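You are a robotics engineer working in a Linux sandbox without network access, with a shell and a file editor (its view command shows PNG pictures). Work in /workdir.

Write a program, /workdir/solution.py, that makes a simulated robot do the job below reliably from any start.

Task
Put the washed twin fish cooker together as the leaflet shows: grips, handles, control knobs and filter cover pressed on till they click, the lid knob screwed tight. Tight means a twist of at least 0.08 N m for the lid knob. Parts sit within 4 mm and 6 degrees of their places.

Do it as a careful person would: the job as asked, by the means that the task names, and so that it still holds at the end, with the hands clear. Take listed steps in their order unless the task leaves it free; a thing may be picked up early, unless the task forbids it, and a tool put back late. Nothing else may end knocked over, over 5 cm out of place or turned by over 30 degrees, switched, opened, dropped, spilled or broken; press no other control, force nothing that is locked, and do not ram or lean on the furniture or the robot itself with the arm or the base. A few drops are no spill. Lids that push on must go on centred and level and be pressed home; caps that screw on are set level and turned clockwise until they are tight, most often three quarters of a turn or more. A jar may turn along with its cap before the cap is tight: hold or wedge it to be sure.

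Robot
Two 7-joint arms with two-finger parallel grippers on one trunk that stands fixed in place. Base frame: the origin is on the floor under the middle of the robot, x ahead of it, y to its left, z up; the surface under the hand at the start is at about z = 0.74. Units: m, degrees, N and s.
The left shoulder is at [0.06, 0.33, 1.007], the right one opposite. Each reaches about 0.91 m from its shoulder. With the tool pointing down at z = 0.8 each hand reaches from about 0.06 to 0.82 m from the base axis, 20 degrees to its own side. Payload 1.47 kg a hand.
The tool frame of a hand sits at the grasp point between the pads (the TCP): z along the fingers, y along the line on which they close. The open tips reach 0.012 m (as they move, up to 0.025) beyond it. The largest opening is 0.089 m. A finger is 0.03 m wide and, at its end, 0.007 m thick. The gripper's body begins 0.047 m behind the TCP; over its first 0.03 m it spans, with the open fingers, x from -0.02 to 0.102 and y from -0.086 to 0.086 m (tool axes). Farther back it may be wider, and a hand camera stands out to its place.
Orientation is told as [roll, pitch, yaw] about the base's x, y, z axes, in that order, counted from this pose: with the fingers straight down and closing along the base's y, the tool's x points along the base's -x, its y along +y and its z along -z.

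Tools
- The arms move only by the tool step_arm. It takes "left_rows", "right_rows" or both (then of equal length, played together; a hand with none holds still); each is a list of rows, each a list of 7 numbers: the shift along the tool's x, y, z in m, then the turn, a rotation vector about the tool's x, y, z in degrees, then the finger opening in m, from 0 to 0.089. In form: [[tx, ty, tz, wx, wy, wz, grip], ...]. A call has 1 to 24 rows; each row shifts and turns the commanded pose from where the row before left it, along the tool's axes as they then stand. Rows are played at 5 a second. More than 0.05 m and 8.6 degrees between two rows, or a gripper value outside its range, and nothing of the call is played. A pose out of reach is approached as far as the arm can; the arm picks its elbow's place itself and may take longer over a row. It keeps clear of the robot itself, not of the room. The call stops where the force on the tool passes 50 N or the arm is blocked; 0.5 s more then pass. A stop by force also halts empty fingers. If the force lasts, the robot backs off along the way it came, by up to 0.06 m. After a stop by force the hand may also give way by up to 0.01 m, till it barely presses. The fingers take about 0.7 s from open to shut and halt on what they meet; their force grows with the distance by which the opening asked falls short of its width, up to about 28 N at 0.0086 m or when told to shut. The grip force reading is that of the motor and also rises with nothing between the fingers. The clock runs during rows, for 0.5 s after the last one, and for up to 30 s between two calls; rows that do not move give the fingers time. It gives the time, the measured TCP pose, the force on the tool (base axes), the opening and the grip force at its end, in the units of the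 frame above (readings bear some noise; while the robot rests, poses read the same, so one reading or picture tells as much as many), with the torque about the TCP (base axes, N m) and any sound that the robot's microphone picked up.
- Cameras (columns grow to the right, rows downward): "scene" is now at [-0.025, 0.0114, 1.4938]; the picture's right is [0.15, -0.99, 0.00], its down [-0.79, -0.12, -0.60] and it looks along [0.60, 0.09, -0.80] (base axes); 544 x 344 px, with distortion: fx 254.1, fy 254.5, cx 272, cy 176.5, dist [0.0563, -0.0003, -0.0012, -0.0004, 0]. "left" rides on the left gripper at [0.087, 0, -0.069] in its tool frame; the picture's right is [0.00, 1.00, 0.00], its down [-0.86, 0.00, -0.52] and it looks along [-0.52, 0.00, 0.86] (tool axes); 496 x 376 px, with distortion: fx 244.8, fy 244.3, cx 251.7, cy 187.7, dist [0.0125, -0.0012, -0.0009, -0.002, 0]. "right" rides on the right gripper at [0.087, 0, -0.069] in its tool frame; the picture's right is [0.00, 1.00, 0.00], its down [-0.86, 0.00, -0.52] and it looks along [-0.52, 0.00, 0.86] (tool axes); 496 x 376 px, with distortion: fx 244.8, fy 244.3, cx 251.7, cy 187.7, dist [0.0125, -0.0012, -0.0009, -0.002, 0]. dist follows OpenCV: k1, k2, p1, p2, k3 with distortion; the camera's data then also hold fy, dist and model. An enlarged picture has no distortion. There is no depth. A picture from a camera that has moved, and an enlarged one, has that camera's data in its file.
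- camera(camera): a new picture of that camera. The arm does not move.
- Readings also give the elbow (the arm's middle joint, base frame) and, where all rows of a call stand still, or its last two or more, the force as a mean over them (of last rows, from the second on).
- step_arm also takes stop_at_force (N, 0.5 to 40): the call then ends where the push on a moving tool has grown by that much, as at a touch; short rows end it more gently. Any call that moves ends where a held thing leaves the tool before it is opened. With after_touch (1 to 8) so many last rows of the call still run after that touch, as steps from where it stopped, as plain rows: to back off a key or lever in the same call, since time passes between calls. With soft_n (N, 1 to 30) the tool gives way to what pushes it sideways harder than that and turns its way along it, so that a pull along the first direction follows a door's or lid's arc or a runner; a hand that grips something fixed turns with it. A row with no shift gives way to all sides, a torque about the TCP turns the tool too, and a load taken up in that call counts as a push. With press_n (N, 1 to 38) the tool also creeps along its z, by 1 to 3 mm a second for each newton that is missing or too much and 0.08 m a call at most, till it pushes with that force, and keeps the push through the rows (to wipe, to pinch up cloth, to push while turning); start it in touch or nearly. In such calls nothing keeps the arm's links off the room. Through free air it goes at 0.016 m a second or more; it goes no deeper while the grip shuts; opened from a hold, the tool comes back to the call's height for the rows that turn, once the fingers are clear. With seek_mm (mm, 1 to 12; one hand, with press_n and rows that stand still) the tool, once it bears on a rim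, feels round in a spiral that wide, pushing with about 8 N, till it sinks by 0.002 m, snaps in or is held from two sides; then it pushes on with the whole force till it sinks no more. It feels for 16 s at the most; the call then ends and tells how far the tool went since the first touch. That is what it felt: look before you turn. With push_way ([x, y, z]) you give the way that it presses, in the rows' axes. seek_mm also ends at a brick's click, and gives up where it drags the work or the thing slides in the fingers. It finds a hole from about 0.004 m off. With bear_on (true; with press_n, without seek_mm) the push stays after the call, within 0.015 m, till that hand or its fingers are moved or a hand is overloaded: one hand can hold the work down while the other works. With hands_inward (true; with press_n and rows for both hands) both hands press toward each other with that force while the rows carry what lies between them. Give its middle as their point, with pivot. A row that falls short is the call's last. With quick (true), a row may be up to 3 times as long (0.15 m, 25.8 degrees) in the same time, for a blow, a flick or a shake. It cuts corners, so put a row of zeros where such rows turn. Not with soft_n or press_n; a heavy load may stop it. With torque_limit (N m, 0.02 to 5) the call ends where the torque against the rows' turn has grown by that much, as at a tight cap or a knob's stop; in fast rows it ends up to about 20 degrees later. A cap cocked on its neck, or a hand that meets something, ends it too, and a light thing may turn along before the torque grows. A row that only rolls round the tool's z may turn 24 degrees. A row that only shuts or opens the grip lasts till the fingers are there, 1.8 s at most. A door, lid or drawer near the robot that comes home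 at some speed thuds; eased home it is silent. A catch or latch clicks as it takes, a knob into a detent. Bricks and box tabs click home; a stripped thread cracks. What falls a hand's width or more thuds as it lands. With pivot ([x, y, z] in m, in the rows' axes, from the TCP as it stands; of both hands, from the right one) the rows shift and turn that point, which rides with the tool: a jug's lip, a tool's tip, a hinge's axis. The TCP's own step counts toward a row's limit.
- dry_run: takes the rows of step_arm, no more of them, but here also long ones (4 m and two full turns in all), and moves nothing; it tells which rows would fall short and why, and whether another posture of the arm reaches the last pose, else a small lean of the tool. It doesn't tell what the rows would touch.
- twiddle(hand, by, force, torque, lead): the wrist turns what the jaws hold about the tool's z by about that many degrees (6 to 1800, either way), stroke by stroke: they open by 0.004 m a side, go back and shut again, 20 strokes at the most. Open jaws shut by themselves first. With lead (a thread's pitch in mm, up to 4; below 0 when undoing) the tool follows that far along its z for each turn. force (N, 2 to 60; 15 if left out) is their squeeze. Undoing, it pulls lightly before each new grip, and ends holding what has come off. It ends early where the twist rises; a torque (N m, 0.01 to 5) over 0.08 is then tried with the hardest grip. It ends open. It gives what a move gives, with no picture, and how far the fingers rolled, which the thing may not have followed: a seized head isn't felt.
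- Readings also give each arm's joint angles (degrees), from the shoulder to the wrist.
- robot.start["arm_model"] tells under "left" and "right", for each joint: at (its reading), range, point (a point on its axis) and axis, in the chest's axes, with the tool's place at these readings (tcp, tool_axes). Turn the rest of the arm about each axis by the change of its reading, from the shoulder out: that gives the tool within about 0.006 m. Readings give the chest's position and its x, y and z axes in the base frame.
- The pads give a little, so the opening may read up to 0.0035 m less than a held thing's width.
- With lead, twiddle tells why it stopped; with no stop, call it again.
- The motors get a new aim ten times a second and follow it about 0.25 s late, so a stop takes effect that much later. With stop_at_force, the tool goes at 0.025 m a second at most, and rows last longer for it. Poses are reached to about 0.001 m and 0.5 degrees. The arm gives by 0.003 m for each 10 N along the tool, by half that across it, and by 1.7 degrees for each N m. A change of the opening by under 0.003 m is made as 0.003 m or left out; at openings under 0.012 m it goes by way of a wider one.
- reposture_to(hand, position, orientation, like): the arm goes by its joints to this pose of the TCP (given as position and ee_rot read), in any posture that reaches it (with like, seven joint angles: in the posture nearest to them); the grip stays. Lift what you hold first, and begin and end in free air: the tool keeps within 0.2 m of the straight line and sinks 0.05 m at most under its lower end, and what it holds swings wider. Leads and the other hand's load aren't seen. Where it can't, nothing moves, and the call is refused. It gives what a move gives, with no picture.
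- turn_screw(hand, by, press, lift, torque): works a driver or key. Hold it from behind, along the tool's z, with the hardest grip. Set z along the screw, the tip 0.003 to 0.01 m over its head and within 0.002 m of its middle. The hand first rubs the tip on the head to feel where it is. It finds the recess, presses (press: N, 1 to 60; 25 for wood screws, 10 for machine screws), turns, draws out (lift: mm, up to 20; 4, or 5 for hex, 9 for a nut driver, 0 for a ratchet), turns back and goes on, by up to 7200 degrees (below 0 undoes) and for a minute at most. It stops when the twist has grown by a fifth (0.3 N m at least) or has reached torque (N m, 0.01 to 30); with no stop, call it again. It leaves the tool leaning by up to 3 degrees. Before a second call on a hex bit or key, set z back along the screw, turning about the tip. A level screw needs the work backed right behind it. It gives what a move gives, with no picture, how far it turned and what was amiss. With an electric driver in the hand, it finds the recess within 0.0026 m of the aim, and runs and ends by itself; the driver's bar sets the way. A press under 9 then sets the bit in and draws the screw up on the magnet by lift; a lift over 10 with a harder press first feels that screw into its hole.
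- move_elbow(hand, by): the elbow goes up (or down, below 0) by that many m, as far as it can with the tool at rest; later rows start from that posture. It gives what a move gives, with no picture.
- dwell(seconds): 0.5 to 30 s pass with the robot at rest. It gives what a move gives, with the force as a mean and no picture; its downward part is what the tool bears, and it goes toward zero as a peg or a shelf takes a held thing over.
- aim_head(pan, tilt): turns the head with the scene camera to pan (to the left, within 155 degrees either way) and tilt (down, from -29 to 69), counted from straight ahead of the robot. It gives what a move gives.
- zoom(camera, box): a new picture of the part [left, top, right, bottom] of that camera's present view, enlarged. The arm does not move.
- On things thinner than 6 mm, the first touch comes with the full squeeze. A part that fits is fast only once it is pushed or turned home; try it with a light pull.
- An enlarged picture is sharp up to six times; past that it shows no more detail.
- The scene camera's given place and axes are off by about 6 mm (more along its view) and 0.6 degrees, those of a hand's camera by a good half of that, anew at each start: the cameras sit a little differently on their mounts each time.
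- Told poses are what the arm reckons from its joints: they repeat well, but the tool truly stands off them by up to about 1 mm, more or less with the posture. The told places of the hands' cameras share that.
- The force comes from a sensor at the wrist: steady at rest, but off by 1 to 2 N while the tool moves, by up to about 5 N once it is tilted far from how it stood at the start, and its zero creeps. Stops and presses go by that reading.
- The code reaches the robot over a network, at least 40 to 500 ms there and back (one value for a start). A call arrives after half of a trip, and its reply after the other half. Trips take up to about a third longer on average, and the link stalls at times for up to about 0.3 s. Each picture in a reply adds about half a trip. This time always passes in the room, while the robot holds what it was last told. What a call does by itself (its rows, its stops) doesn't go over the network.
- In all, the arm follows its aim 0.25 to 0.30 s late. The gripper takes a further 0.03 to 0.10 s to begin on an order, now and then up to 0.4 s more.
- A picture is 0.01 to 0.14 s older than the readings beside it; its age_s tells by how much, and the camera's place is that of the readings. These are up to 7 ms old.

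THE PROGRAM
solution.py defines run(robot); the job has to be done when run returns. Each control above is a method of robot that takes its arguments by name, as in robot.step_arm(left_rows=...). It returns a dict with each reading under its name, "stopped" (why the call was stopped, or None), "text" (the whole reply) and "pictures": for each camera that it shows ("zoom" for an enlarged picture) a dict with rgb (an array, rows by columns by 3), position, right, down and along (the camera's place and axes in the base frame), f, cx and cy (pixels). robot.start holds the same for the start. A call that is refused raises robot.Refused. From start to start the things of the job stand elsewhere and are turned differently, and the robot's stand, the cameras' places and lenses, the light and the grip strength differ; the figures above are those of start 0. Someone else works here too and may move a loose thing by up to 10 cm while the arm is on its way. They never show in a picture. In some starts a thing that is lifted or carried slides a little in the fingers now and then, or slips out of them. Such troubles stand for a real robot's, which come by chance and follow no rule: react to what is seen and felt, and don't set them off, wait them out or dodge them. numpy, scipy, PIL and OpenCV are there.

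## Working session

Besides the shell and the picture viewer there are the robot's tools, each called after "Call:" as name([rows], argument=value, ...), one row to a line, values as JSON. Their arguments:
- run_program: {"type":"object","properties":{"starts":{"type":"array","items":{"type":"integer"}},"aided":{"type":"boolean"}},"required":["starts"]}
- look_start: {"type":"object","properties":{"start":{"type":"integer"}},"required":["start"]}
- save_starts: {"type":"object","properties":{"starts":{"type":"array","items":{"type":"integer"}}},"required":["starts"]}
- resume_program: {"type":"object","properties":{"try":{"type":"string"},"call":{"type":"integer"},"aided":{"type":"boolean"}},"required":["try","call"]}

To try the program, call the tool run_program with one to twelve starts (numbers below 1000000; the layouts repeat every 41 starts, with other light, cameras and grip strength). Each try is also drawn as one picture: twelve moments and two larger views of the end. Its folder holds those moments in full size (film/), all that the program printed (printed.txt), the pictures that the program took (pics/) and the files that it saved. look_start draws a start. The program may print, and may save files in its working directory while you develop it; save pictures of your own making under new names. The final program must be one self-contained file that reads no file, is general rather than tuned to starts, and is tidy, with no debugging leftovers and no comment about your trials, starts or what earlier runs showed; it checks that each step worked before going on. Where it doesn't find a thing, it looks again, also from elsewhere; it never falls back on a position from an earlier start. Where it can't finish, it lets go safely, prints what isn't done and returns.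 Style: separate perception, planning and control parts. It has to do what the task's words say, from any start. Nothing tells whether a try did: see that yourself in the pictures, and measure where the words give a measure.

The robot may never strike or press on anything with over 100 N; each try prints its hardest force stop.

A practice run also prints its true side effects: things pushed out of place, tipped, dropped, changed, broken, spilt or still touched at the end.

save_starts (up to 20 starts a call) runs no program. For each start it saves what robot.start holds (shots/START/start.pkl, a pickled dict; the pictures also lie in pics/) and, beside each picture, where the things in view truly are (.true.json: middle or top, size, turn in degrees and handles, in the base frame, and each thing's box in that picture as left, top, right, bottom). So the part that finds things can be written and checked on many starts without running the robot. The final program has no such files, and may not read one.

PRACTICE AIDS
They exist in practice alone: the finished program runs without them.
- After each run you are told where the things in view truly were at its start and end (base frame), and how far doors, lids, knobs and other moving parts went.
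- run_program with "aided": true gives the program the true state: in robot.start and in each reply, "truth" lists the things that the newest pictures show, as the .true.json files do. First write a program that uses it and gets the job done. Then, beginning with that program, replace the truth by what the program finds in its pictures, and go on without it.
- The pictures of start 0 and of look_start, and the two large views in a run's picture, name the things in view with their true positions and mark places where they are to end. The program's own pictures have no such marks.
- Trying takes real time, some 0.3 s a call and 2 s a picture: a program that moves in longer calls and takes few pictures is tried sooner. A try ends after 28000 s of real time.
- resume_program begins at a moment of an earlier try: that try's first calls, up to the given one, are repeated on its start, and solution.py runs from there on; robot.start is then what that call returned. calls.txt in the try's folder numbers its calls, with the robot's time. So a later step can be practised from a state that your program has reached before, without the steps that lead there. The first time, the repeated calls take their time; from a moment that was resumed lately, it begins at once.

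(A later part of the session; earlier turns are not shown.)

```bash
cd /workdir && cat src/a_geometry.py src/b_shape.py
```

```text
"""Assembles the twin fish cooker in the order of its leaflet.

Parts of this file: geometry, models of the things, perception, planning, control, the job.
Lengths are in m and angles in degrees, except in the models, which are written in mm.
"""
import contextlib
import functools
import itertools
import re
from dataclasses import dataclass

import cv2
import numpy as np
from scipy import fft
from scipy.linalg import block_diag
from scipy.spatial.transform import Rotation

# ======================================================================================
# Geometry: poses are 4 x 4 matrices
# ======================================================================================

MM = 0.001
UP = np.array([0.0, 0.0, 1.0])


def pose(position=(0, 0, 0), rotation=np.eye(3)):
    result = np.eye(4)
    result[:3, :3], result[:3, 3] = rotation, position
    return result


def turn(axis, degrees):
    """The rotation matrix about an axis."""
    return Rotation.from_rotvec(unit(np.asarray(axis, float)) * np.radians(degrees)).as_matrix()


def flat(x, y, z, yaw=0.0):
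    """An upright pose."""
    return pose((x, y, z), turn(UP, yaw))


def inverse(p):
    return pose(-p[:3, :3].T @ p[:3, 3], p[:3, :3].T)


def apply(p, points):
    return np.asarray(points) @ p[:3, :3].T + p[:3, 3]


def shifted(p, shift):
    """The pose moved along the base's axes."""
    return pose(p[:3, 3] + shift, p[:3, :3])


def raised(p, height):
    return shifted(p, UP * height)


def nudged(p, step):
    """The pose shifted by step[:3] and turned about its origin by the rotation vector step[3:]."""
    return pose(p[:3, 3] + step[:3], Rotation.from_rotvec(step[3:]).as_matrix() @ p[:3, :3])


def difference(a, b):
    """The step that nudges b into a."""
    return np.r_[a[:3, 3] - b[:3, 3], Rotation.from_matrix(a[:3, :3] @ b[:3, :3].T).as_rotvec()]


def unit(v):
    return v / np.maximum(np.linalg.norm(v, axis=-1, keepdims=True), 1e-12)


def dot(a, b):
    return (a * b).sum(-1, keepdims=True)


def heading(v):
    return np.degrees(np.arctan2(v[1], v[0]))


def yaw_of(p):
    return heading(p[:3, 0])


def tilt_of(p):
    return np.degrees(np.arccos(np.clip(p[2, 2], -1, 1)))


def wrapped(degrees, period=360):
    return (degrees + period / 2) % period - period / 2


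def levelled(p):
    """The pose turned the shortest way till one of its axes is plumb."""
    axis = p[:3, np.abs(p[2, :3]).argmax()]
    axis = axis * np.sign(axis[2])
    return pose(p[:3, 3], turn(np.cross(axis, UP), np.degrees(np.arccos(min(axis[2], 1)))) @ p[:3, :3])


def gap(a, b):
    """The distance and the angle between two poses."""
    step = difference(a, b)
    return np.linalg.norm(step[:3]), np.degrees(np.linalg.norm(step[3:]))


def alike(a, b, distance, angle):
    return all(np.less(gap(a, b), (distance, angle)))


def about(point, rotation):
    """The motion that turns about a point."""
    return pose(point - rotation @ point, rotation)


def between(a, b, shift=0.015, angle=5.0):
    """Evenly spaced poses after a, up to b."""
    distance, degrees = gap(b, a)
    count = int(max(distance / shift, degrees / angle)) + 1
    return np.array([nudged(a, difference(b, a) * (i + 1) / count) for i in range(count)])


class Space:
    """Obstacles, given as (boxes, pose). A box is its lowest and its highest corner."""

    def __init__(self, bodies):
        self.centres = np.vstack([apply(place, boxes.mean(1)) for boxes, place in bodies])
        self.halves = np.vstack([(boxes[:, 1] - boxes[:, 0]) / 2 for boxes, _ in bodies])
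        self.axes = np.vstack([np.tile(place[:3, :3], (len(boxes), 1, 1)) for boxes, place in bodies])
        self.extents = (np.abs(self.axes) @ self.halves[..., None])[..., 0]

    def clearance(self, poses, boxes, enough):
        """For each pose the least gap between the boxes and the obstacles, counted up to enough."""
        poses = np.reshape(poses, (-1, 4, 4))
        turned, halves = poses[:, :3, :3].transpose(0, 2, 1), (boxes[:, 1] - boxes[:, 0]) / 2
        centres, extents = boxes.mean(1) @ turned + poses[:, None, :3, 3], halves @ np.abs(turned) + enough
        near = np.flatnonzero(((self.centres + self.extents > (centres - extents).min((0, 1)))
                               & (self.centres - self.extents < (centres + extents).max((0, 1)))).all(1))
        apart = np.abs(centres[:, :, None] - self.centres[near]) - extents[:, :, None] - self.extents[near]
        which, box, other = np.nonzero((apart < 0).all(-1))
        mine, theirs, other = turned[which], self.axes[near[other]].transpose(0, 2, 1), near[other]
        ways = np.concatenate([mine, theirs, np.cross(mine[:, :, None], theirs[:, None]).reshape(-1, 9, 3)], 1)
        gaps = (np.abs(ways @ (centres[which, box] - self.centres[other])[..., None])
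                - np.abs(ways @ mine.transpose(0, 2, 1)) @ halves[box, :, None]
                - np.abs(ways @ self.axes[other]) @ self.halves[other, :, None])[..., 0]
        lengths = np.linalg.norm(ways, axis=2)
        result = np.full(len(poses), enough)
        np.minimum.at(result, which, np.where(lengths > 1e-3, gaps / np.maximum(lengths, 1e-3), -1).max(1))
        return result

    def distance(self, points):
        """How far points are from the nearest obstacle."""
        local = np.einsum("...bi,bij->...bj", points[..., None, :] - self.centres, self.axes)
        outside = np.abs(local) - self.halves
        return (np.linalg.norm(np.maximum(outside, 0), axis=-1) + np.minimum(outside.max(-1), 0)).min(-1)

# ======================================================================================
# Models: what each thing looks like, the room it takes, where it is held and where it goes
# ======================================================================================

DARK, GREY, LIGHT, RED, ORANGE, BLUE, WOOD = range(7)


def rectangle(x0, x1, y0, y1, corner=0.0):
    """A counter-clockwise outline, with rounded corners if asked."""
    if not corner:
        return np.array([(x1, y1), (x0, y1), (x0, y0), (x1, y0)], float)
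    centres = rectangle(x0 + corner, x1 - corner, y0 + corner, y1 - corner)
    angles = np.radians(90 * np.arange(4)[:, None] + np.linspace(0, 90, 4))
    return (centres[:, None] + corner * np.stack([np.cos(angles), np.sin(angles)], -1)).reshape(-1, 2)


def centred(width, depth, corner=0.0, x=0.0, y=0.0):
    return rectangle(x - width / 2, x + width / 2, y - depth / 2, y + depth / 2, corner)


def circle(radius, x=0.0, y=0.0, count=24):
    angles = np.linspace(0, 2 * np.pi, count, endpoint=False)
    return np.c_[x + radius * np.cos(angles), y + radius * np.sin(angles)]


class Shape:
    """Points along a thing's edges, coloured spots, and boxes that fill it. Given in mm, kept in m.

    A point lies on the axis of its edge's rounding and knows the two faces that meet there.
    Its shade is +1 where the thing is darker than what shows beyond the edge, -1 where it is
    lighter and 0 where that depends on the light.
    """

    def __init__(self, spacing):
        self.spacing = spacing
        self.rows = np.zeros((0, 15))
        self.boxes = np.zeros((0, 2, 3))
        self.spots, self.colours = np.zeros((0, 3)), np.zeros(0, int)

    def line(self, start, end, face_a, face_b, radius=0.0, shade=0, crease=False):
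        start, end = np.asarray(start, float), np.asarray(end, float)
        count = max(1, int(np.linalg.norm(end - start) / self.spacing + 0.537))
        points = start + (np.arange(count)[:, None] + 0.5) / count * (end - start)
        rest = np.r_[unit(end - start), face_a, face_b, radius * MM, shade, crease]
        self.rows = np.vstack([self.rows, np.c_[points * MM, np.tile(rest, (count, 1))]])

    def prism(self, outline, z0, z1, radius=0.0, shade=0, crease=False, foot=True):
        """The edges of an upright prism; a clockwise outline gives those of a hole."""
        along = unit(np.roll(outline, -1, 0) - outline)
        out = np.c_[along[:, 1], -along[:, 0], np.zeros(len(outline))]
        before = np.roll(out, 1, 0)
        inset = outline - radius * ((out + before) / (1 + (out * before).sum(1, keepdims=True)))[:, :2]
        for a, b, face, previous in zip(inset, np.roll(inset, -1, 0), out, before):
            self.line([*a, z1 - radius], [*b, z1 - radius], face, UP, radius, shade, crease)
            if foot:
                self.line([*a, z0 + radius], [*b, z0 + radius], face, -UP, radius, shade)
            if np.cross(previous, face)[2] > 0 and z1 - z0 > 2 * radius + self.spacing:
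                self.line([*a, z0 + radius], [*a, z1 - radius], previous, face, radius, shade)

    def block(self, x0, x1, y0, y1, z0, z1, radius=0.0, **style):
        self.prism(rectangle(x0, x1, y0, y1, radius * 1.01), z0, z1, radius, **style)
        self.solid(x0, x1, y0, y1, z0, z1)

    def post(self, x, y, diameter, z0, z1, radius=0.0, **style):
        self.prism(circle(diameter / 2, x, y, 24 if diameter > 12 else 12), z0, z1, radius, **style)
        for a, b in ((0.46, 0.19), (0.35, 0.35), (0.19, 0.46)):
            self.solid(x - a * diameter, x + a * diameter, y - b * diameter, y + b * diameter, z0, z1)

    def paint(self, outline, z, shade):
        """The border of a mark on a level face."""
        for a, b in zip(outline, np.roll(outline, -1, 0)):
            out = unit(np.array([b[1] - a[1], a[0] - b[0], 0.0]))
            self.line([*a, z], [*b, z], unit(UP + 0.05 * out), UP, 0.0, shade, True)

    def tube(self, points, diameter, bend, shade=0):
        """The straight runs of a tube whose runs follow the axes."""
        for a, b in itertools.pairwise(np.array(points, float)):
            along = unit(b - a)
            u = np.roll(np.abs(along), 1)
            v = np.cross(along, u)
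            for face_a, face_b in ((u, v), (v, -u), (-u, -v), (-v, u)):
                self.line(a + bend * along, b - bend * along, face_a, face_b, diameter / 2, shade)
            self.solid(*np.c_[np.minimum(a, b) - 0.35 * diameter, np.maximum(a, b) + 0.35 * diameter].ravel())

    def tint(self, colour, xs, ys, z):
        spots = np.array(list(itertools.product(xs, ys, [z]))) * MM
        self.spots, self.colours = np.vstack([self.spots, spots]), np.r_[self.colours, [colour] * len(spots)]

    def solid(self, x0, x1, y0, y1, z0, z1):
        self.boxes = np.vstack([self.boxes, np.array([[[x0, y0, z0], [x1, y1, z1]]]) * MM])

    def walls(self, outer, inner, z0, z1):
        """Fills the room between two rectangles."""
        (x0, y0), (x1, y1) = outer.min(0), outer.max(0)
        (u0, v0), (u1, v1) = inner.min(0), inner.max(0)
        for box in ((x0, u0, v0, v1), (u1, x1, v0, v1), (u0, u1, y0, v0), (u0, u1, v1, y1)):
            self.solid(*box, z0, z1)


def corners(boxes):
    """The eight corners of each box."""
    return boxes[:, np.array(list(itertools.product((0, 1), repeat=3))), np.arange(3)]
```

```bash
cd /workdir && cat src/c_parts.py
```

```text
TABLE_TOP, MAT_TOP = 0.740, 0.748
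ROUND = 1e-6


def housing_shape():
    s = Shape(3)
    outer = centred(237, 198, 12)
    s.prism(outer, 16, 125, 1.5, foot=False, crease=True)
    s.walls(outer, centred(230, 190), 16, 125)
    s.block(-120.8, 120.8, -101.3, 101.3, 0, 16.5, 2, shade=1)
    s.block(-59.4, 59.4, 99, 155, 3, 94.3, 2, shade=1)
    s.tint(DARK, (-20, 0, 20), (120, 140), 94)
    for side in (-1, 1):
        s.post(side * 40, 131.7, 8, 94.3, 110, foot=False)
        s.paint(circle(1.8, side * 40, 131.7, 6), 115, 0)
        s.block(*sorted((side * 119, side * 149.8)), -59.5, 19.3, 87.5, 89.5, 0.7)
        for y in (-45.3, 4.7):
            s.post(side * 140, y, 7.1, 89.5, 102, foot=False)
            s.paint(circle(3, side * 140, y, 12), 103, 0)
    holder = rectangle(119.5, 162.3, 44, 95.6, 4)
    s.prism(holder, 62, 80, 1.2, shade=1)
    s.walls(holder, centred(35, 45, 0, 141.5, 70), 62, 80)
    s.solid(120, 162, 44, 96, 62, 64)
    return s


def pot_shape():
    s = Shape(4)
    flange, wall, inner = centred(245.4, 205.5), centred(225, 183.5, 7), centred(217, 177, 5)
    s.prism(flange, 98, 100)
    s.prism(inner[::-1], 0, 100, 0.5, foot=False, crease=True)
    s.prism(wall, 0, 98, 1.5, shade=1)
    s.walls(flange, inner, 98, 100)
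    s.walls(wall, inner, 0, 98)
    s.solid(-109, 109, -89, 89, 0, 3)
    s.tint(DARK, (-60, 0, 60), (-40, 40), 3)
    return s


def heater_shape():
    s = Shape(3)
    s.block(-64.6, 64.6, 64.6, 112, 82.4, 128.2, 1.5, shade=1)
    s.solid(-64.6, 64.6, 64.6, 112, 63, 82.4)
    s.tint(DARK, (-58, -12, 12, 58), (72, 104), 128)
    for side in (-1, 1):
        s.post(side * 38, 88.2, 6, 128.2, 138, 0.8, foot=False, crease=True)
        for angle in range(-30, 211, 30):
            s.paint(rectangle(17, 22.2, -1.2, 1.2) @ turn(UP, angle)[:2, :2].T + (side * 38, 88.2), 128.2, -1)
        bends = [(21, 72, 108.5), (21, 32.4, 108.5), (21, 32.4, 10.2), (21, 2.7, 10.2), (82, 2.7, 10.2),
                 (82, -109, 10.2), (28, -109, 10.2), (28, -37, 10.2), (0, -37, 10.2)]
        s.tube(np.array(bends) * (side, 1, 1), 7.4, 10, 1)
        s.solid(side * 82 - 2, side * 82 + 2, -60, -50, 0, 8)
    return s


def knob_shape(colour):
    s = Shape(2)
    s.post(0, 0, 29.4, 0, 16.8, 1.5)
    s.paint(rectangle(-1.1, 1.1, -12.6, -2.6), 16.8, 1 if colour == LIGHT else 0)
    s.tint(colour, (-7, 7), (-5, 0, 5), 14)
    return s


def guard_shape():
    s = Shape(4)
    s.prism(centred(200, 139.4), 0, 3, 0.5)
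    s.solid(-100, 100, -70, 70, 0, 2.5)
    for slot in range(16):
        s.prism(centred(6.5, 132, 0, (slot - 7.5) * 11.8)[::-1], 0, 4, foot=False)
    s.block(-1.7, 1.7, -29.5, 29.5, 3, 59, 0.5, foot=False)
    return s


def basket_shape():
    s = Shape(3)
    rim, inner = centred(90.3, 130.1, 4), centred(86.3, 126.1, 1)
    s.prism(rim, 56, 59, 0.5)
    s.prism(inner[::-1], 56, 59, 0.5)
    s.walls(rim, inner, 0, 59)
    s.solid(-44, 44, -64, 64, 0, 2)
    s.block(-11.4, 11.4, -101.6, -63.6, 80, 83.4, 0.3)
    s.block(-11.4, 11.4, -66.6, -63.6, 59, 80, 0.3, foot=False)
    s.block(-3.9, 3.9, -94.7, -80.7, 83.4, 93.8, 1, foot=False, crease=True)
    return s


def lid_shape():
    s = Shape(3)
    half = [(35.7, -102.7), (35.7, -69.7), (70.3, -69.7), (70.3, -102.7), (122.7, -102.7), (122.7, 102.7),
            (33.5, 102.7), (33.5, 65.7)]
    s.prism(np.vstack([half, np.array(half)[::-1] * (-1, 1)]), 6.7, 10.5, 0.5)
    s.solid(-122.7, 122.7, -69.7, 65.7, 6.7, 10.5)
    s.solid(-35.7, 35.7, -102.7, -69.7, 6.7, 10.5)
    s.solid(-100, 100, -60, 60, 0, 6.7)
    for side in (-1, 1):
        s.solid(*sorted((side * 70.3, side * 122.7)), -102.7, -69.7, 6.7, 10.5)
        s.solid(*sorted((side * 33.5, side * 122.7)), 65.7, 102.7, 6.7, 10.5)
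        frame = [(33, 25), (12.3, 25), (12.3, 22), (30, 22), (30, -22), (12.3, -22), (12.3, -25), (33, -25)]
        s.prism(np.array(frame) * side + (0, 22), 10.5, 28.9, 0.3, shade=1)
        s.solid(*sorted((side * 30, side * 33)), -3, 47, 10.5, 28.9)
        for y in (-3, 44):
            s.solid(*sorted((side * 12.3, side * 33)), y, y + 3, 10.5, 28.9)
    for slot in range(6):
        s.paint(centred(3.9, 31.8, 0, (slot - 2.5) * 8.4, 22), 10.5, 1)
    s.post(0, -41.8, 5.8, 10.5, 21.7, 0.8, foot=False, crease=True)
    s.tint(GREY, (-90, -55, 55, 90), (-50, 0, 50), 10)
    return s


def cup_shape():
    s = Shape(2)
    outer, inner = centred(32.7, 42.5, 4), centred(27, 36.7, 1.5)
    s.prism(outer, 0, 40, 1.2)
    s.prism(inner[::-1], 0, 40, 1, foot=False)
    s.solid(-16, 16, -21, 21, 0, 39)
    s.tint(ORANGE, (-10, 0, 10), (-15, 0, 15), 32)
    return s


def grip_shape():
    s = Shape(2)
    s.block(-11.5, 11.5, -41.7, 41.7, 0, 14, 0.3, shade=1)
    s.block(-11.5, 11.5, -41.7, 41.7, 14, 23.4, 3, shade=1, foot=False)
    s.tint(DARK, (-5, 5), (-34, -17, 0, 17, 34), 18)
    return s


def handle_shape():
    s = Shape(2)
    s.block(-11.7, 11.7, 30.6, 60.2, 0, 17.7, 1.2, shade=1)
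    s.block(-10.8, 10.8, -59, 30.6, 1.2, 16.4, 3)
    s.tint(DARK, (-5, 5), (38, 45, 52), 14)
    s.tint(RED, (-4, 4), (-50, -33, -15, 2, 20), 13)
    return s


def filter_shape(colour):
    s = Shape(2)
    s.block(-28.4, 28.4, -20.3, 20.3, 0, 8.8, 0.8, shade=1 if colour == DARK else 0)
    s.tint(colour, (-22, -8, 8, 22), (-14, 0, 14), 8)
    return s


def cover_shape():
    s = Shape(2)
    s.block(-36.8, 36.8, -28.8, 28.8, 0, 12, 1, shade=1)
    for slot in range(7):
        s.paint(centred(4.3, 38.3, 0, (slot - 3) * 8.7), 12, -1)
    s.tint(DARK, (-28, -10, 10, 28), (-24, 24), 11)
    return s


def lid_knob_shape():
    s = Shape(1.5)
    s.post(0, 0, 33.4, 15.2, 28.2, 2, shade=1)
    s.post(0, 0, 17.5, 0, 15.2, 0.5, shade=1)
    s.tint(DARK, (-9, 0, 9), (-9, 0, 9), 21.5)
    return s


def slab_shape(width, depth, thickness, colour):
    s = Shape(8)
    s.prism(centred(width, depth), 0, thickness, foot=False)
    s.solid(-width / 2, width / 2, -depth / 2, depth / 2, 0, thickness)
    xs, ys = np.linspace(12 - width / 2, width / 2 - 12, 12), np.linspace(12 - depth / 2, depth / 2 - 12, 12)
    s.tint(colour, xs, ys[[0, -1]], thickness)
    s.tint(colour, xs[[0, -1]], ys, thickness)
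    return s


def block_shape(*boxes):
    s = Shape(8)
    for box in boxes:
        s.solid(*box)
    return s


@dataclass(frozen=True)
class Pinch:
    """Two opposite faces for the pads, in mm. At yaw 0 they face along the thing's y.

    A slanted pinch holds a heavy thing by its flange, with the outer fingertip as a prop under it.
    """
    centre: tuple
    yaw: float
    width: float
    length: float
    height: float
    slant: float = 0.0


def round_pinches(z, diameter, height):
    return [Pinch((0, 0, z), yaw, diameter, 4, height) for yaw in range(0, 180, 30)]


def box_pinches(z, width, depth, height):
    return [Pinch((0, 0, z), 0, depth, min(width, 30), height), Pinch((0, 0, z), 90, width, min(depth, 30), height)]


@dataclass(eq=False)
class Kind:
    """A sort of thing. The period is the turn after which it is the same again.

    The rests are the turns about its x axis in which it may lie, the yaws a range that it is known to face in.
    """
    name: str
    shape: Shape
    period: float
    pinches: list = ()
    count: int = 1
    rests: tuple = (0,)
    floor: float = MAT_TOP
    yaws: tuple = ()
    pointer: bool = False
    fixed: bool = False


TABLE = Kind("table", slab_shape(800, 1500, 30, WOOD), 180, floor=TABLE_TOP - 30 * MM, yaws=(-8, 8), fixed=True)
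WIDE_MAT = Kind("wide mat", slab_shape(370, 450, 8, LIGHT), 180, count=2, floor=TABLE_TOP, yaws=(-15, 15), fixed=True)
NARROW_MAT = Kind("narrow mat", slab_shape(109, 439, 8, BLUE), 180, floor=TABLE_TOP, yaws=(-15, 15), fixed=True)
LEAFLET = Kind("leaflet", slab_shape(420, 297, 2, LIGHT), 360, rests=(60,), floor=TABLE_TOP, yaws=(-130, -50), fixed=True)
WALL = Kind("wall", block_shape((-1500, 1500, -1000, -750, -710, 1500), (400, 650, -1000, 1500, -710, 1500)), 360)
UNSEEN = Kind("unseen things", block_shape((-400, 400, -750, 750, 30, 210), (220, 400, -750, 750, 210, 300)), 360)
STAND = Kind("heater stand", block_shape((-68, 68, 61, 115, 0, 64)), 360)
HOUSING = Kind("housing", housing_shape(), 360, floor=TABLE_TOP)
POT = Kind("pot", pot_shape(), 180, [Pinch((0, side * 87.3, 81.4), 0, 14, 30, 14, -25 * side) for side in (-1, 1)])
HEATER = Kind("heater", heater_shape(), 360, [Pinch((0, 88, 113), 0, 48, 30, 30)])
LID = Kind("lid", lid_shape(), 360, [Pinch((0, 22, 20), 90, 66, 30, 18)])
GUARD = Kind("guard", guard_shape(), 180, [Pinch((0, 0, 47), 90, 4, 30, 24)])
BASKET = Kind("basket", basket_shape(), 360, [Pinch((0, -61, 73), 90, 24, 30, 20)], 2)
HANDLE = Kind("handle", handle_shape(), 360,
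              [Pinch((0, 45, 9), 90, 24, 30, 18), Pinch((0, 8, 9), 90, 22, 30, 16), Pinch((0, -30, 9), 90, 22, 30, 16)], 2)
GRIP = Kind("side grip", grip_shape(), 180, box_pinches(12, 24, 84, 24), 2)
COVER = Kind("filter cover", cover_shape(), 180, box_pinches(6, 74, 58, 12))
CUP = Kind("drip cup", cup_shape(), 180, box_pinches(31, 33, 43, 18))
GREASE_FILTER = Kind("grease filter", filter_shape(LIGHT), 180, box_pinches(4.5, 57, 41, 9))
CHARCOAL_FILTER = Kind("charcoal filter", filter_shape(DARK), 180, box_pinches(4.5, 57, 41, 9))
RED_KNOB = Kind("red knob", knob_shape(RED), 360, round_pinches(8.5, 30, 17), pointer=True)
WHITE_KNOB = Kind("white knob", knob_shape(LIGHT), 360, round_pinches(8.5, 30, 17), pointer=True)
LID_KNOB = Kind("lid knob", lid_knob_shape(), ROUND, round_pinches(21.5, 34, 13) + round_pinches(7.5, 18, 15),
                rests=(0, 180, 62))
PARTS = [HOUSING, POT, HEATER, LID, GUARD, BASKET, HANDLE, COVER, GRIP, CUP, CHARCOAL_FILTER, GREASE_FILTER,
         RED_KNOB, WHITE_KNOB, LID_KNOB]

RESTS, CLICKS, SCREWS = "rests", "clicks", "screws"


@dataclass(frozen=True)
class Step:
    """One part and its seat in the frame of its base, in mm.

    At entry over the seat it meets pins or a rim. Where the fingers can't follow, it is let go at drop over the seat.
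    """
    part: Kind
    base: Kind
    seat: tuple
    entry: float
    joint: str = RESTS
    which: int = 0
    drop: float = 0.0

    @property
    def hover(self):
        return (self.entry - self.drop + 10) * MM


STEPS = [
    Step(CUP, HOUSING, (141.5, 70, 64), 16),
    Step(GRIP, HOUSING, (-140, -20, 90), 13, CLICKS),
    Step(GRIP, HOUSING, (140, -20, 90), 13, CLICKS),
    Step(POT, HOUSING, (0, 0, 28), 30),
    Step(HEATER, HOUSING, (0, 44, 32), 20),
    Step(RED_KNOB, HEATER, (-38, 88, 128), 10, CLICKS),
    Step(WHITE_KNOB, HEATER, (38, 88, 128), 10, CLICKS),
    Step(GUARD, HOUSING, (0, -5, 46), 5),
    Step(BASKET, HOUSING, (-53, -9, 49), 5),
    Step(BASKET, HOUSING, (53, -9, 49), 5),
    Step(HANDLE, BASKET, (0, -131.7, 83), 11, CLICKS, 0),
    Step(HANDLE, BASKET, (0, -131.7, 83), 11, CLICKS, 1),
    Step(LID, HOUSING, (0, 0, 121), 7),
    Step(GREASE_FILTER, LID, (0, 22, 10.6), 18, drop=19),
    Step(CHARCOAL_FILTER, LID, (0, 22, 19.6), 9, drop=10),
    Step(LID_KNOB, LID, (0, -42, 11), 11, SCREWS),
    Step(COVER, LID, (0, 22, 22), 7, CLICKS),
]

DOWN = pose(rotation=np.diag([-1.0, 1.0, -1.0]))
WIDEST = 0.089


def tip_reach(opening):
    """How far the fingertips stand beyond the TCP."""
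    return np.interp(opening / MM, (0, 15, 30, 45, 60, 75, 89), (24.4, 25.3, 25.2, 23.7, 21.5, 17.4, 12.6)) * MM


def gripper_boxes(opening):
    """The gripper in the tool's frame. The first two boxes are the pads."""
    tip, half = tip_reach(opening) / MM, opening / 2 / MM
    pairs = [(15, half, half + 7.5, tip - 40, tip), (9, half + 7, half + 12, tip - 40, tip - 8),
             (14, half, half + 22, tip - 62, tip - 33), (9, 40, 58 + 0.63 * half, -92, -42)]
    boxes = [(-x, x, *sorted((side * y0, side * y1)), z0, z1) for x, y0, y1, z0, z1 in pairs for side in (-1, 1)]
    boxes += [(-24, 24, -52, 52, -150, -47), (-53, -24, -20, 20, -122, -82), (24, 72, -8, 8, -125, -75),
              (68, 104, -15, 15, -98, -55), (-48, 48, -48, 48, -260, -150)]
    return np.reshape(boxes, (-1, 3, 2)).transpose(0, 2, 1) * MM


class Thing:
    """One thing in the room. It moves along with its base, which is another thing, a hand or None.

    Its seat is where it belongs in the frame of its base, once it has been mounted.
    """

    def __init__(self, kind, place):
        self.kind, self.base, self.offset = kind, None, place
        self.seat, self.failed = None, []

    @property
    def pose(self):
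        return self.offset if self.base is None else self.base.pose @ self.offset

    @pose.setter
    def pose(self, place):
        self.offset = place if self.base is None else inverse(self.base.pose) @ place

    @property
    def boxes(self):
        return self.kind.shape.boxes

    @property
    def corners(self):
        return apply(self.pose, corners(self.boxes).reshape(-1, 3))

    @property
    def middle(self):
        points = self.corners
        return (points.min(0) + points.max(0)) / 2

    @property
    def root(self):
        return self.base.root if isinstance(self.base, Thing) else self

    def attach(self, base):
        place, self.base = self.pose, base
        self.pose = place

    @contextlib.contextmanager
    def supposed_at(self, place):
        base, offset = self.base, self.offset
        self.base, self.offset = None, place
        try:
            yield
        finally:
            self.base, self.offset = base, offset

    def borne_by(self, things):
        """The first of the things that is this one or bears it, if any."""
        if self in things:
            return self
        return self.base.borne_by(things) if isinstance(self.base, Thing) else None

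    def failures(self, grasp):
        """A cost for being like the grasps that have failed on it."""
        return sum(3 * (gap(grasp.hold, hold)[1] < 25) for hold in self.failed)


def merged(thing, riders):
    """One kind for a thing together with what is mounted on it."""
    shape = Shape(0)
    for rider in riders:
        part, place = rider.kind.shape, inverse(thing.pose) @ rider.pose
        ways = (part.rows[:, 3:12].reshape(-1, 3) @ place[:3, :3].T).reshape(-1, 9)
        shape.rows = np.vstack([shape.rows, np.c_[apply(place, part.rows[:, :3]), ways, part.rows[:, 12:]]])
        shape.boxes = np.vstack([shape.boxes, np.sort(apply(place, part.boxes), 1)])
    return Kind(thing.kind.name, shape, 360, floor=thing.kind.floor)
```

```bash
cd /workdir && cat src/d_vision.py
```

```text
# ======================================================================================
# Perception: finding the things in pictures and measuring their poses
# ======================================================================================


def camera_pose(picture):
    axes = Rotation.from_matrix(np.array([picture["right"], picture["down"], picture["along"]]).T)
    return pose(picture["position"], axes.as_matrix())


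class Camera:
    """A camera on its carrier. Its mount starts as told and is then calibrated."""

    def __init__(self, picture, carrier):
        self.told = self.mount = inverse(carrier) @ camera_pose(picture)
        self.f = picture["f"]
        self.size = np.array(picture["rgb"].shape[1::-1])
        self.centre = np.array([picture["cx"], picture["cy"]])

    def carrier_of(self, picture):
        return camera_pose(picture) @ inverse(self.told)

    def project(self, points, carrier):
        local = apply(inverse(carrier @ self.mount), points)
        return self.centre + self.f * local[:, :2] / np.maximum(local[:, 2:], 1e-3)

    def box_around(self, points, carrier):
        """The part of the picture to enlarge for these points; None if that would gain little."""
        pixels = self.project(points, carrier)
        low, high = pixels.min(0), pixels.max(0)
        share = max(((high - low + 40) / self.size).max(), 0.25)
        if share > 0.8:
            return None
        corner = np.clip((low + high - share * self.size) / 2, 0, (1 - share) * self.size)
        return np.r_[corner, corner + share * self.size].round().astype(int).tolist()


class View:
    """A picture as a pinhole camera, with the (boxes, pose) of what was in its way."""

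    def __init__(self, picture, camera, carrier, blockers=()):
        self.camera, self.carrier, self.blockers = camera, carrier, list(blockers)
        rgb = np.ascontiguousarray(picture["rgb"])
        self.f = picture["f"]
        self.centre = np.array([picture["cx"], picture["cy"]]) - 0.5
        self.size = np.array(rgb.shape[1::-1])
        self.pinhole = np.array([[self.f, 0, self.centre[0]], [0, self.f, self.centre[1]], [0, 0, 1]])
        self.whole = "dist" in picture
        if self.whole:
            lens = self.pinhole.copy()
            lens[1, 1] = picture.get("fy", self.f)
            maps = cv2.initUndistortRectifyMap(lens, np.array(picture["dist"], float), None, self.pinhole,
                                               rgb.shape[1::-1], cv2.CV_32FC1)
            rgb = cv2.remap(rgb, *maps, cv2.INTER_CUBIC, borderMode=cv2.BORDER_REPLICATE)
        self.rgb = rgb
        self.smooth = cv2.GaussianBlur(np.sqrt(rgb.astype(np.float32) + 8) * 16, (0, 0), 0.8)
        self.white = np.percentile(rgb.mean(2), 85)
        self.place()

    def place(self, error=np.zeros(6)):
        self.pose = nudged(self.carrier @ self.camera.mount, error)
        self.eye = self.pose[:3, 3]

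    def project(self, points):
        """Pixels and depths of points."""
        local = (np.asarray(points) - self.eye) @ self.pose[:3, :3]
        depth = np.maximum(local[..., 2:], 1e-3)
        return self.centre + self.f * local[..., :2] / depth, depth[..., 0]

    def inside(self, pixels, margin=3):
        return ((pixels >= margin) & (pixels <= self.size - 1 - margin)).all(-1)

    def shows(self, points, others=()):
        """Which points are in the picture and behind nothing."""
        pixels, depths = self.project(points)
        result = self.inside(pixels) & (depths > 0.02)
        for boxes, place in self.blockers + [(thing.boxes, thing.pose) for thing in others]:
            back = inverse(place)
            result[result] = ~hidden(apply(back, points[result]), apply(back, self.eye), boxes)
        return result

    def sample(self, image, pixels):
        pixels = pixels.astype(np.float32)
        return cv2.remap(image, pixels[..., 0], pixels[..., 1], cv2.INTER_LINEAR, borderMode=cv2.BORDER_REPLICATE)

    def gradient(self, pixels, normals):
        """How a shift in the room moves a point at unit depth along a direction of the picture."""
        slant = -((pixels - self.centre) * normals).sum(-1, keepdims=True)
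        return np.concatenate([self.f * normals, slant], -1) @ self.pose[:3, :3].T


def hidden(points, eye, boxes, shrink=0.0):
    """Which points lie behind one of the boxes."""
    if not len(points):
        return np.zeros(0, bool)
    low, high = np.minimum(points.min(0), eye), np.maximum(points.max(0), eye)
    boxes = boxes[((boxes[:, 1] > low) & (boxes[:, 0] < high)).all(1)]
    inset = np.minimum(shrink, 0.4 * (boxes[:, 1] - boxes[:, 0]))
    slope = 1 / ((eye - points) + 1e-12)[:, None]
    a = (boxes[:, 0] + inset - points[:, None]) * slope
    b = (boxes[:, 1] - inset - points[:, None]) * slope
    enter, leave = np.minimum(a, b).max(2), np.maximum(a, b).min(2)
    return ((enter < leave) & (leave > 0) & (enter < 1)).any(1)


def ramp(values, zero, one):
    return np.clip((values - zero) / (one - zero), 0, 1)


def colour_classes(rgb, white):
    """How well colours fit each of the named ones, from 0 to 1."""
    rgb = rgb.astype(np.float32) + 10
    light = rgb.mean(-1) / (white + 10)
    green, blue = rgb[..., 1] / rgb[..., 0], rgb[..., 2] / rgb[..., 0]
    plain = ramp(rgb.min(-1) / rgb.max(-1), 0.55, 0.75)
    return np.stack([ramp(light, 0.65, 0.45) * ramp(green, 0.5, 0.7),
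                     ramp(light, 0.25, 0.4) * plain,
                     ramp(light, 0.65, 0.9) * plain,
                     ramp(green, 0.62, 0.48) * ramp(blue / green, 0.6, 0.75),
                     ramp(blue, 0.45, 0.32) * ramp(blue / green, 0.75, 0.6),
                     ramp(blue, 1.2, 1.45),
                     ramp(blue, 0.78, 0.68) * ramp(green, 0.6, 0.7)], -1).astype(np.float32)


def showing_edges(shape, eye):
    """The edge points that show from an eye in the shape's frame: rows, places, outward directions, shades."""
    to_eye = unit(eye - shape.rows[:, :3])
    along, a, b = ((shape.rows[:, i:i + 3] * to_eye).sum(1) for i in (3, 6, 9))
    shown = ((a > 0) != (b > 0)) | ((shape.rows[:, 14] > 0) & (np.minimum(a, b) > 0.15))
    shown &= np.abs(along) < 0.97
    rows, inner = shape.rows[shown], (np.minimum(a, b) > 0)[shown, None]
    face_a, face_b = rows[:, 6:9], rows[:, 9:12]
    across = unit(np.cross(rows[:, 3:6], to_eye[shown]))
    across *= np.sign(dot(across, face_a + np.where(inner, -face_b, face_b)))
    points = rows[:, :3] + rows[:, 12:13] * np.where(inner, unit(face_a + face_b), across)
    shades = np.where((inner & (dot(face_a, face_b) < 0.9))[:, 0], 0, rows[:, 13])
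    keep = ~hidden(points + 0.4 * MM * across, eye, shape.boxes, 0.3 * MM)
    return rows[keep], points[keep], across[keep], shades[keep]


class Edges:
    """The edge points of a thing that a view should show."""

    def __init__(self, thing, view, others):
        self.thing, self.view, place = thing, view, thing.pose
        rows, points, across, shades = showing_edges(thing.kind.shape, apply(inverse(place), view.eye))
        keep = view.shows(apply(place, points), [other for other in others if other is not thing])
        self.local, self.along, self.across, self.shades = points[keep], rows[keep, 3:6], across[keep], shades[keep]

    def measure(self, reach):
        """Looks across each point for the picture's edge, within the reach.

        Returns the points, their gradients, the edges' offsets and how much each is to be trusted.
        """
        view, place = self.view, self.thing.pose
        points = apply(place, self.local)
        pixels, depths = view.project(points)
        along, outward = (view.project(apply(place, self.local + 1e-4 * way))[0] - pixels
                          for way in (self.along, self.across))
        along = unit(along)
        normals = along[:, ::-1] * (1, -1)
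        normals *= np.sign(dot(normals, outward))
        scale = view.f / depths
        reaches = np.clip(reach * scale, 1.6, 40)[:, None]
        steps = np.arange(-np.ceil(reaches.max()) - 2, np.ceil(reaches.max()) + 3)
        line = pixels[:, None] + steps[:, None] * normals[:, None]
        before, on, after = (view.sample(view.smooth, line + k * along[:, None]) for k in (-1.5, 0, 1.5))
        profile = (before + on + after) / 3
        slope, askew = (profile[:, 2:] - profile[:, :-2]) / 2, (after - before)[:, 1:-1] / 3
        strength = np.sqrt((slope ** 2).mean(2))
        straight = ramp(np.sqrt((askew ** 2).mean(2)) / (strength + 1e-3), 0.8, 0.35)[:, 1:-1]
        strength *= np.where(slope.mean(2) * self.shades[:, None] < -0.3 * strength, 0.2, 1.0)
        left, middle, right, steps = strength[:, :-2], strength[:, 1:-1], strength[:, 2:], steps[2:-2]
        near = steps / reaches
        merit = np.sqrt(middle) * np.exp(-0.7 * near ** 2) * straight
        merit *= (middle >= left) & (middle > right) & (np.abs(near) <= 1)
        best = (np.arange(len(merit)), merit.argmax(1))
        bend = np.minimum(left[best] - 2 * middle[best] + right[best], -1e-6)
        offsets = steps[best[1]] + np.clip((left[best] - right[best]) / (2 * bend), -0.5, 0.5)
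        trust = (merit[best] > 0) * straight[best] * ramp(middle[best], 0.8, 3.5)
        trust *= ramp((offsets / reaches[:, 0]) ** 2, 1, 0) ** 2
        noise = 3 * np.hypot(0.5, 0.3 * MM * scale)
        return points, view.gradient(pixels, normals) / (depths * noise)[:, None], offsets / noise, trust


def doubt(across, up, tilt, spin):
    """How far a pose may be off: sideways and up in mm, in tilt and spin in degrees. As an information matrix."""
    return np.diag(np.r_[np.array([across, across, up]) * MM, np.radians([tilt, tilt, spin])] ** -2.0)


def doubt_in_hand(thing, tool, width):
    """A held thing may slide and turn between the pads, but hardly any other way."""
    pads = apply(tool, (0, 0, tip_reach(width) - 0.008)) - thing.pose[:3, 3]
    to_tool = block_diag(tool[:3, :3].T, tool[:3, :3].T)
    to_tool[:3, 3:] = tool[:3, :3].T @ np.cross(np.eye(3), pads).T
    return to_tool.T @ np.diag(np.r_[np.array([1.5, 0.5, 2.0]) * MM, np.radians([1, 3, 1])] ** -2.0) @ to_tool


WIDE, NARROW = (6, 5, 4, 3, 2, 1.5, 1, 1), (2.5, 2, 1.5, 1, 1)


def fit(doubts, views, things, reaches, cameras=()):
    """Moves the things that are the keys of doubts, each with its riders, till their edges meet those in the views.

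    The mounts of the cameras that are given are fitted too. Returns the share of each thing's edges that was found.
    """
    unknowns = [*doubts, *cameras, *views]
    columns = {item: np.arange(6 * i, 6 * i + 6) for i, item in enumerate(unknowns)}
    prior = block_diag(*doubts.values(), *[doubt(4, 4, 0.5, 0.5)] * len(cameras), *[doubt(0.4, 0.4, 0.07, 0.07)] * len(views))
    starts = {thing: thing.pose for thing in doubts} | {camera: camera.mount for camera in cameras}
    state = np.zeros(len(prior))
    for number, reach in enumerate(reaches):
        if number % 3 == 0:
            sights = [(bearer, Edges(rider, view, things)) for rider in dict.fromkeys([*doubts, *things])
                      if (bearer := rider.borne_by(doubts)) for view in views]
            sights = [(thing, edges) for thing, edges in sights if len(edges.local) > 3]
        matrix, vector, found = prior.copy(), -prior @ state, {thing: [np.zeros(4)] for thing in doubts}
        for thing, edges in sights:
            view = edges.view
            points, gradients, offsets, trust = edges.measure(reach * MM)
            by_view = -np.c_[gradients, np.cross(points - view.eye, gradients)]
            blocks = {thing: np.c_[gradients, np.cross(points - thing.pose[:3, 3], gradients)], view: by_view}
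            if view.camera in cameras:
                blocks[view.camera] = (by_view.reshape(-1, 3) @ view.carrier[:3, :3]).reshape(-1, 6)
            jacobian, index = np.hstack(list(blocks.values())), np.concatenate([columns[item] for item in blocks])
            matrix[np.ix_(index, index)] += jacobian.T @ (jacobian * trust[:, None])
            vector[index] += jacobian.T @ (offsets * trust)
            found[thing].append(trust)
        state += np.linalg.solve(matrix, vector)
        for thing in doubts:
            thing.pose = nudged(starts[thing], state[columns[thing]])
        for camera in cameras:
            camera.mount = nudged(starts[camera], state[columns[camera]])
        for view in views:
            view.place(state[columns[view]])
    for view in views:
        view.place()
    return {thing: np.concatenate(trusts).mean() for thing, trusts in found.items()}


def colour_match(thing, views, things):
    """How well the thing's spots show their colours, from 0 to 1."""
    shape, matches = thing.kind.shape, [np.full(1, 0.5)]
    if not len(shape.spots):
        return 1.0
    points = apply(thing.pose, shape.spots)
    for view in views:
        classes = colour_classes(view.sample(view.rgb, view.project(points)[0][None])[0], view.white)
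        shown = view.shows(points, [other for other in things if other is not thing])
        matches.append(classes[shown, shape.colours[shown]])
    return np.concatenate(matches).mean()
```

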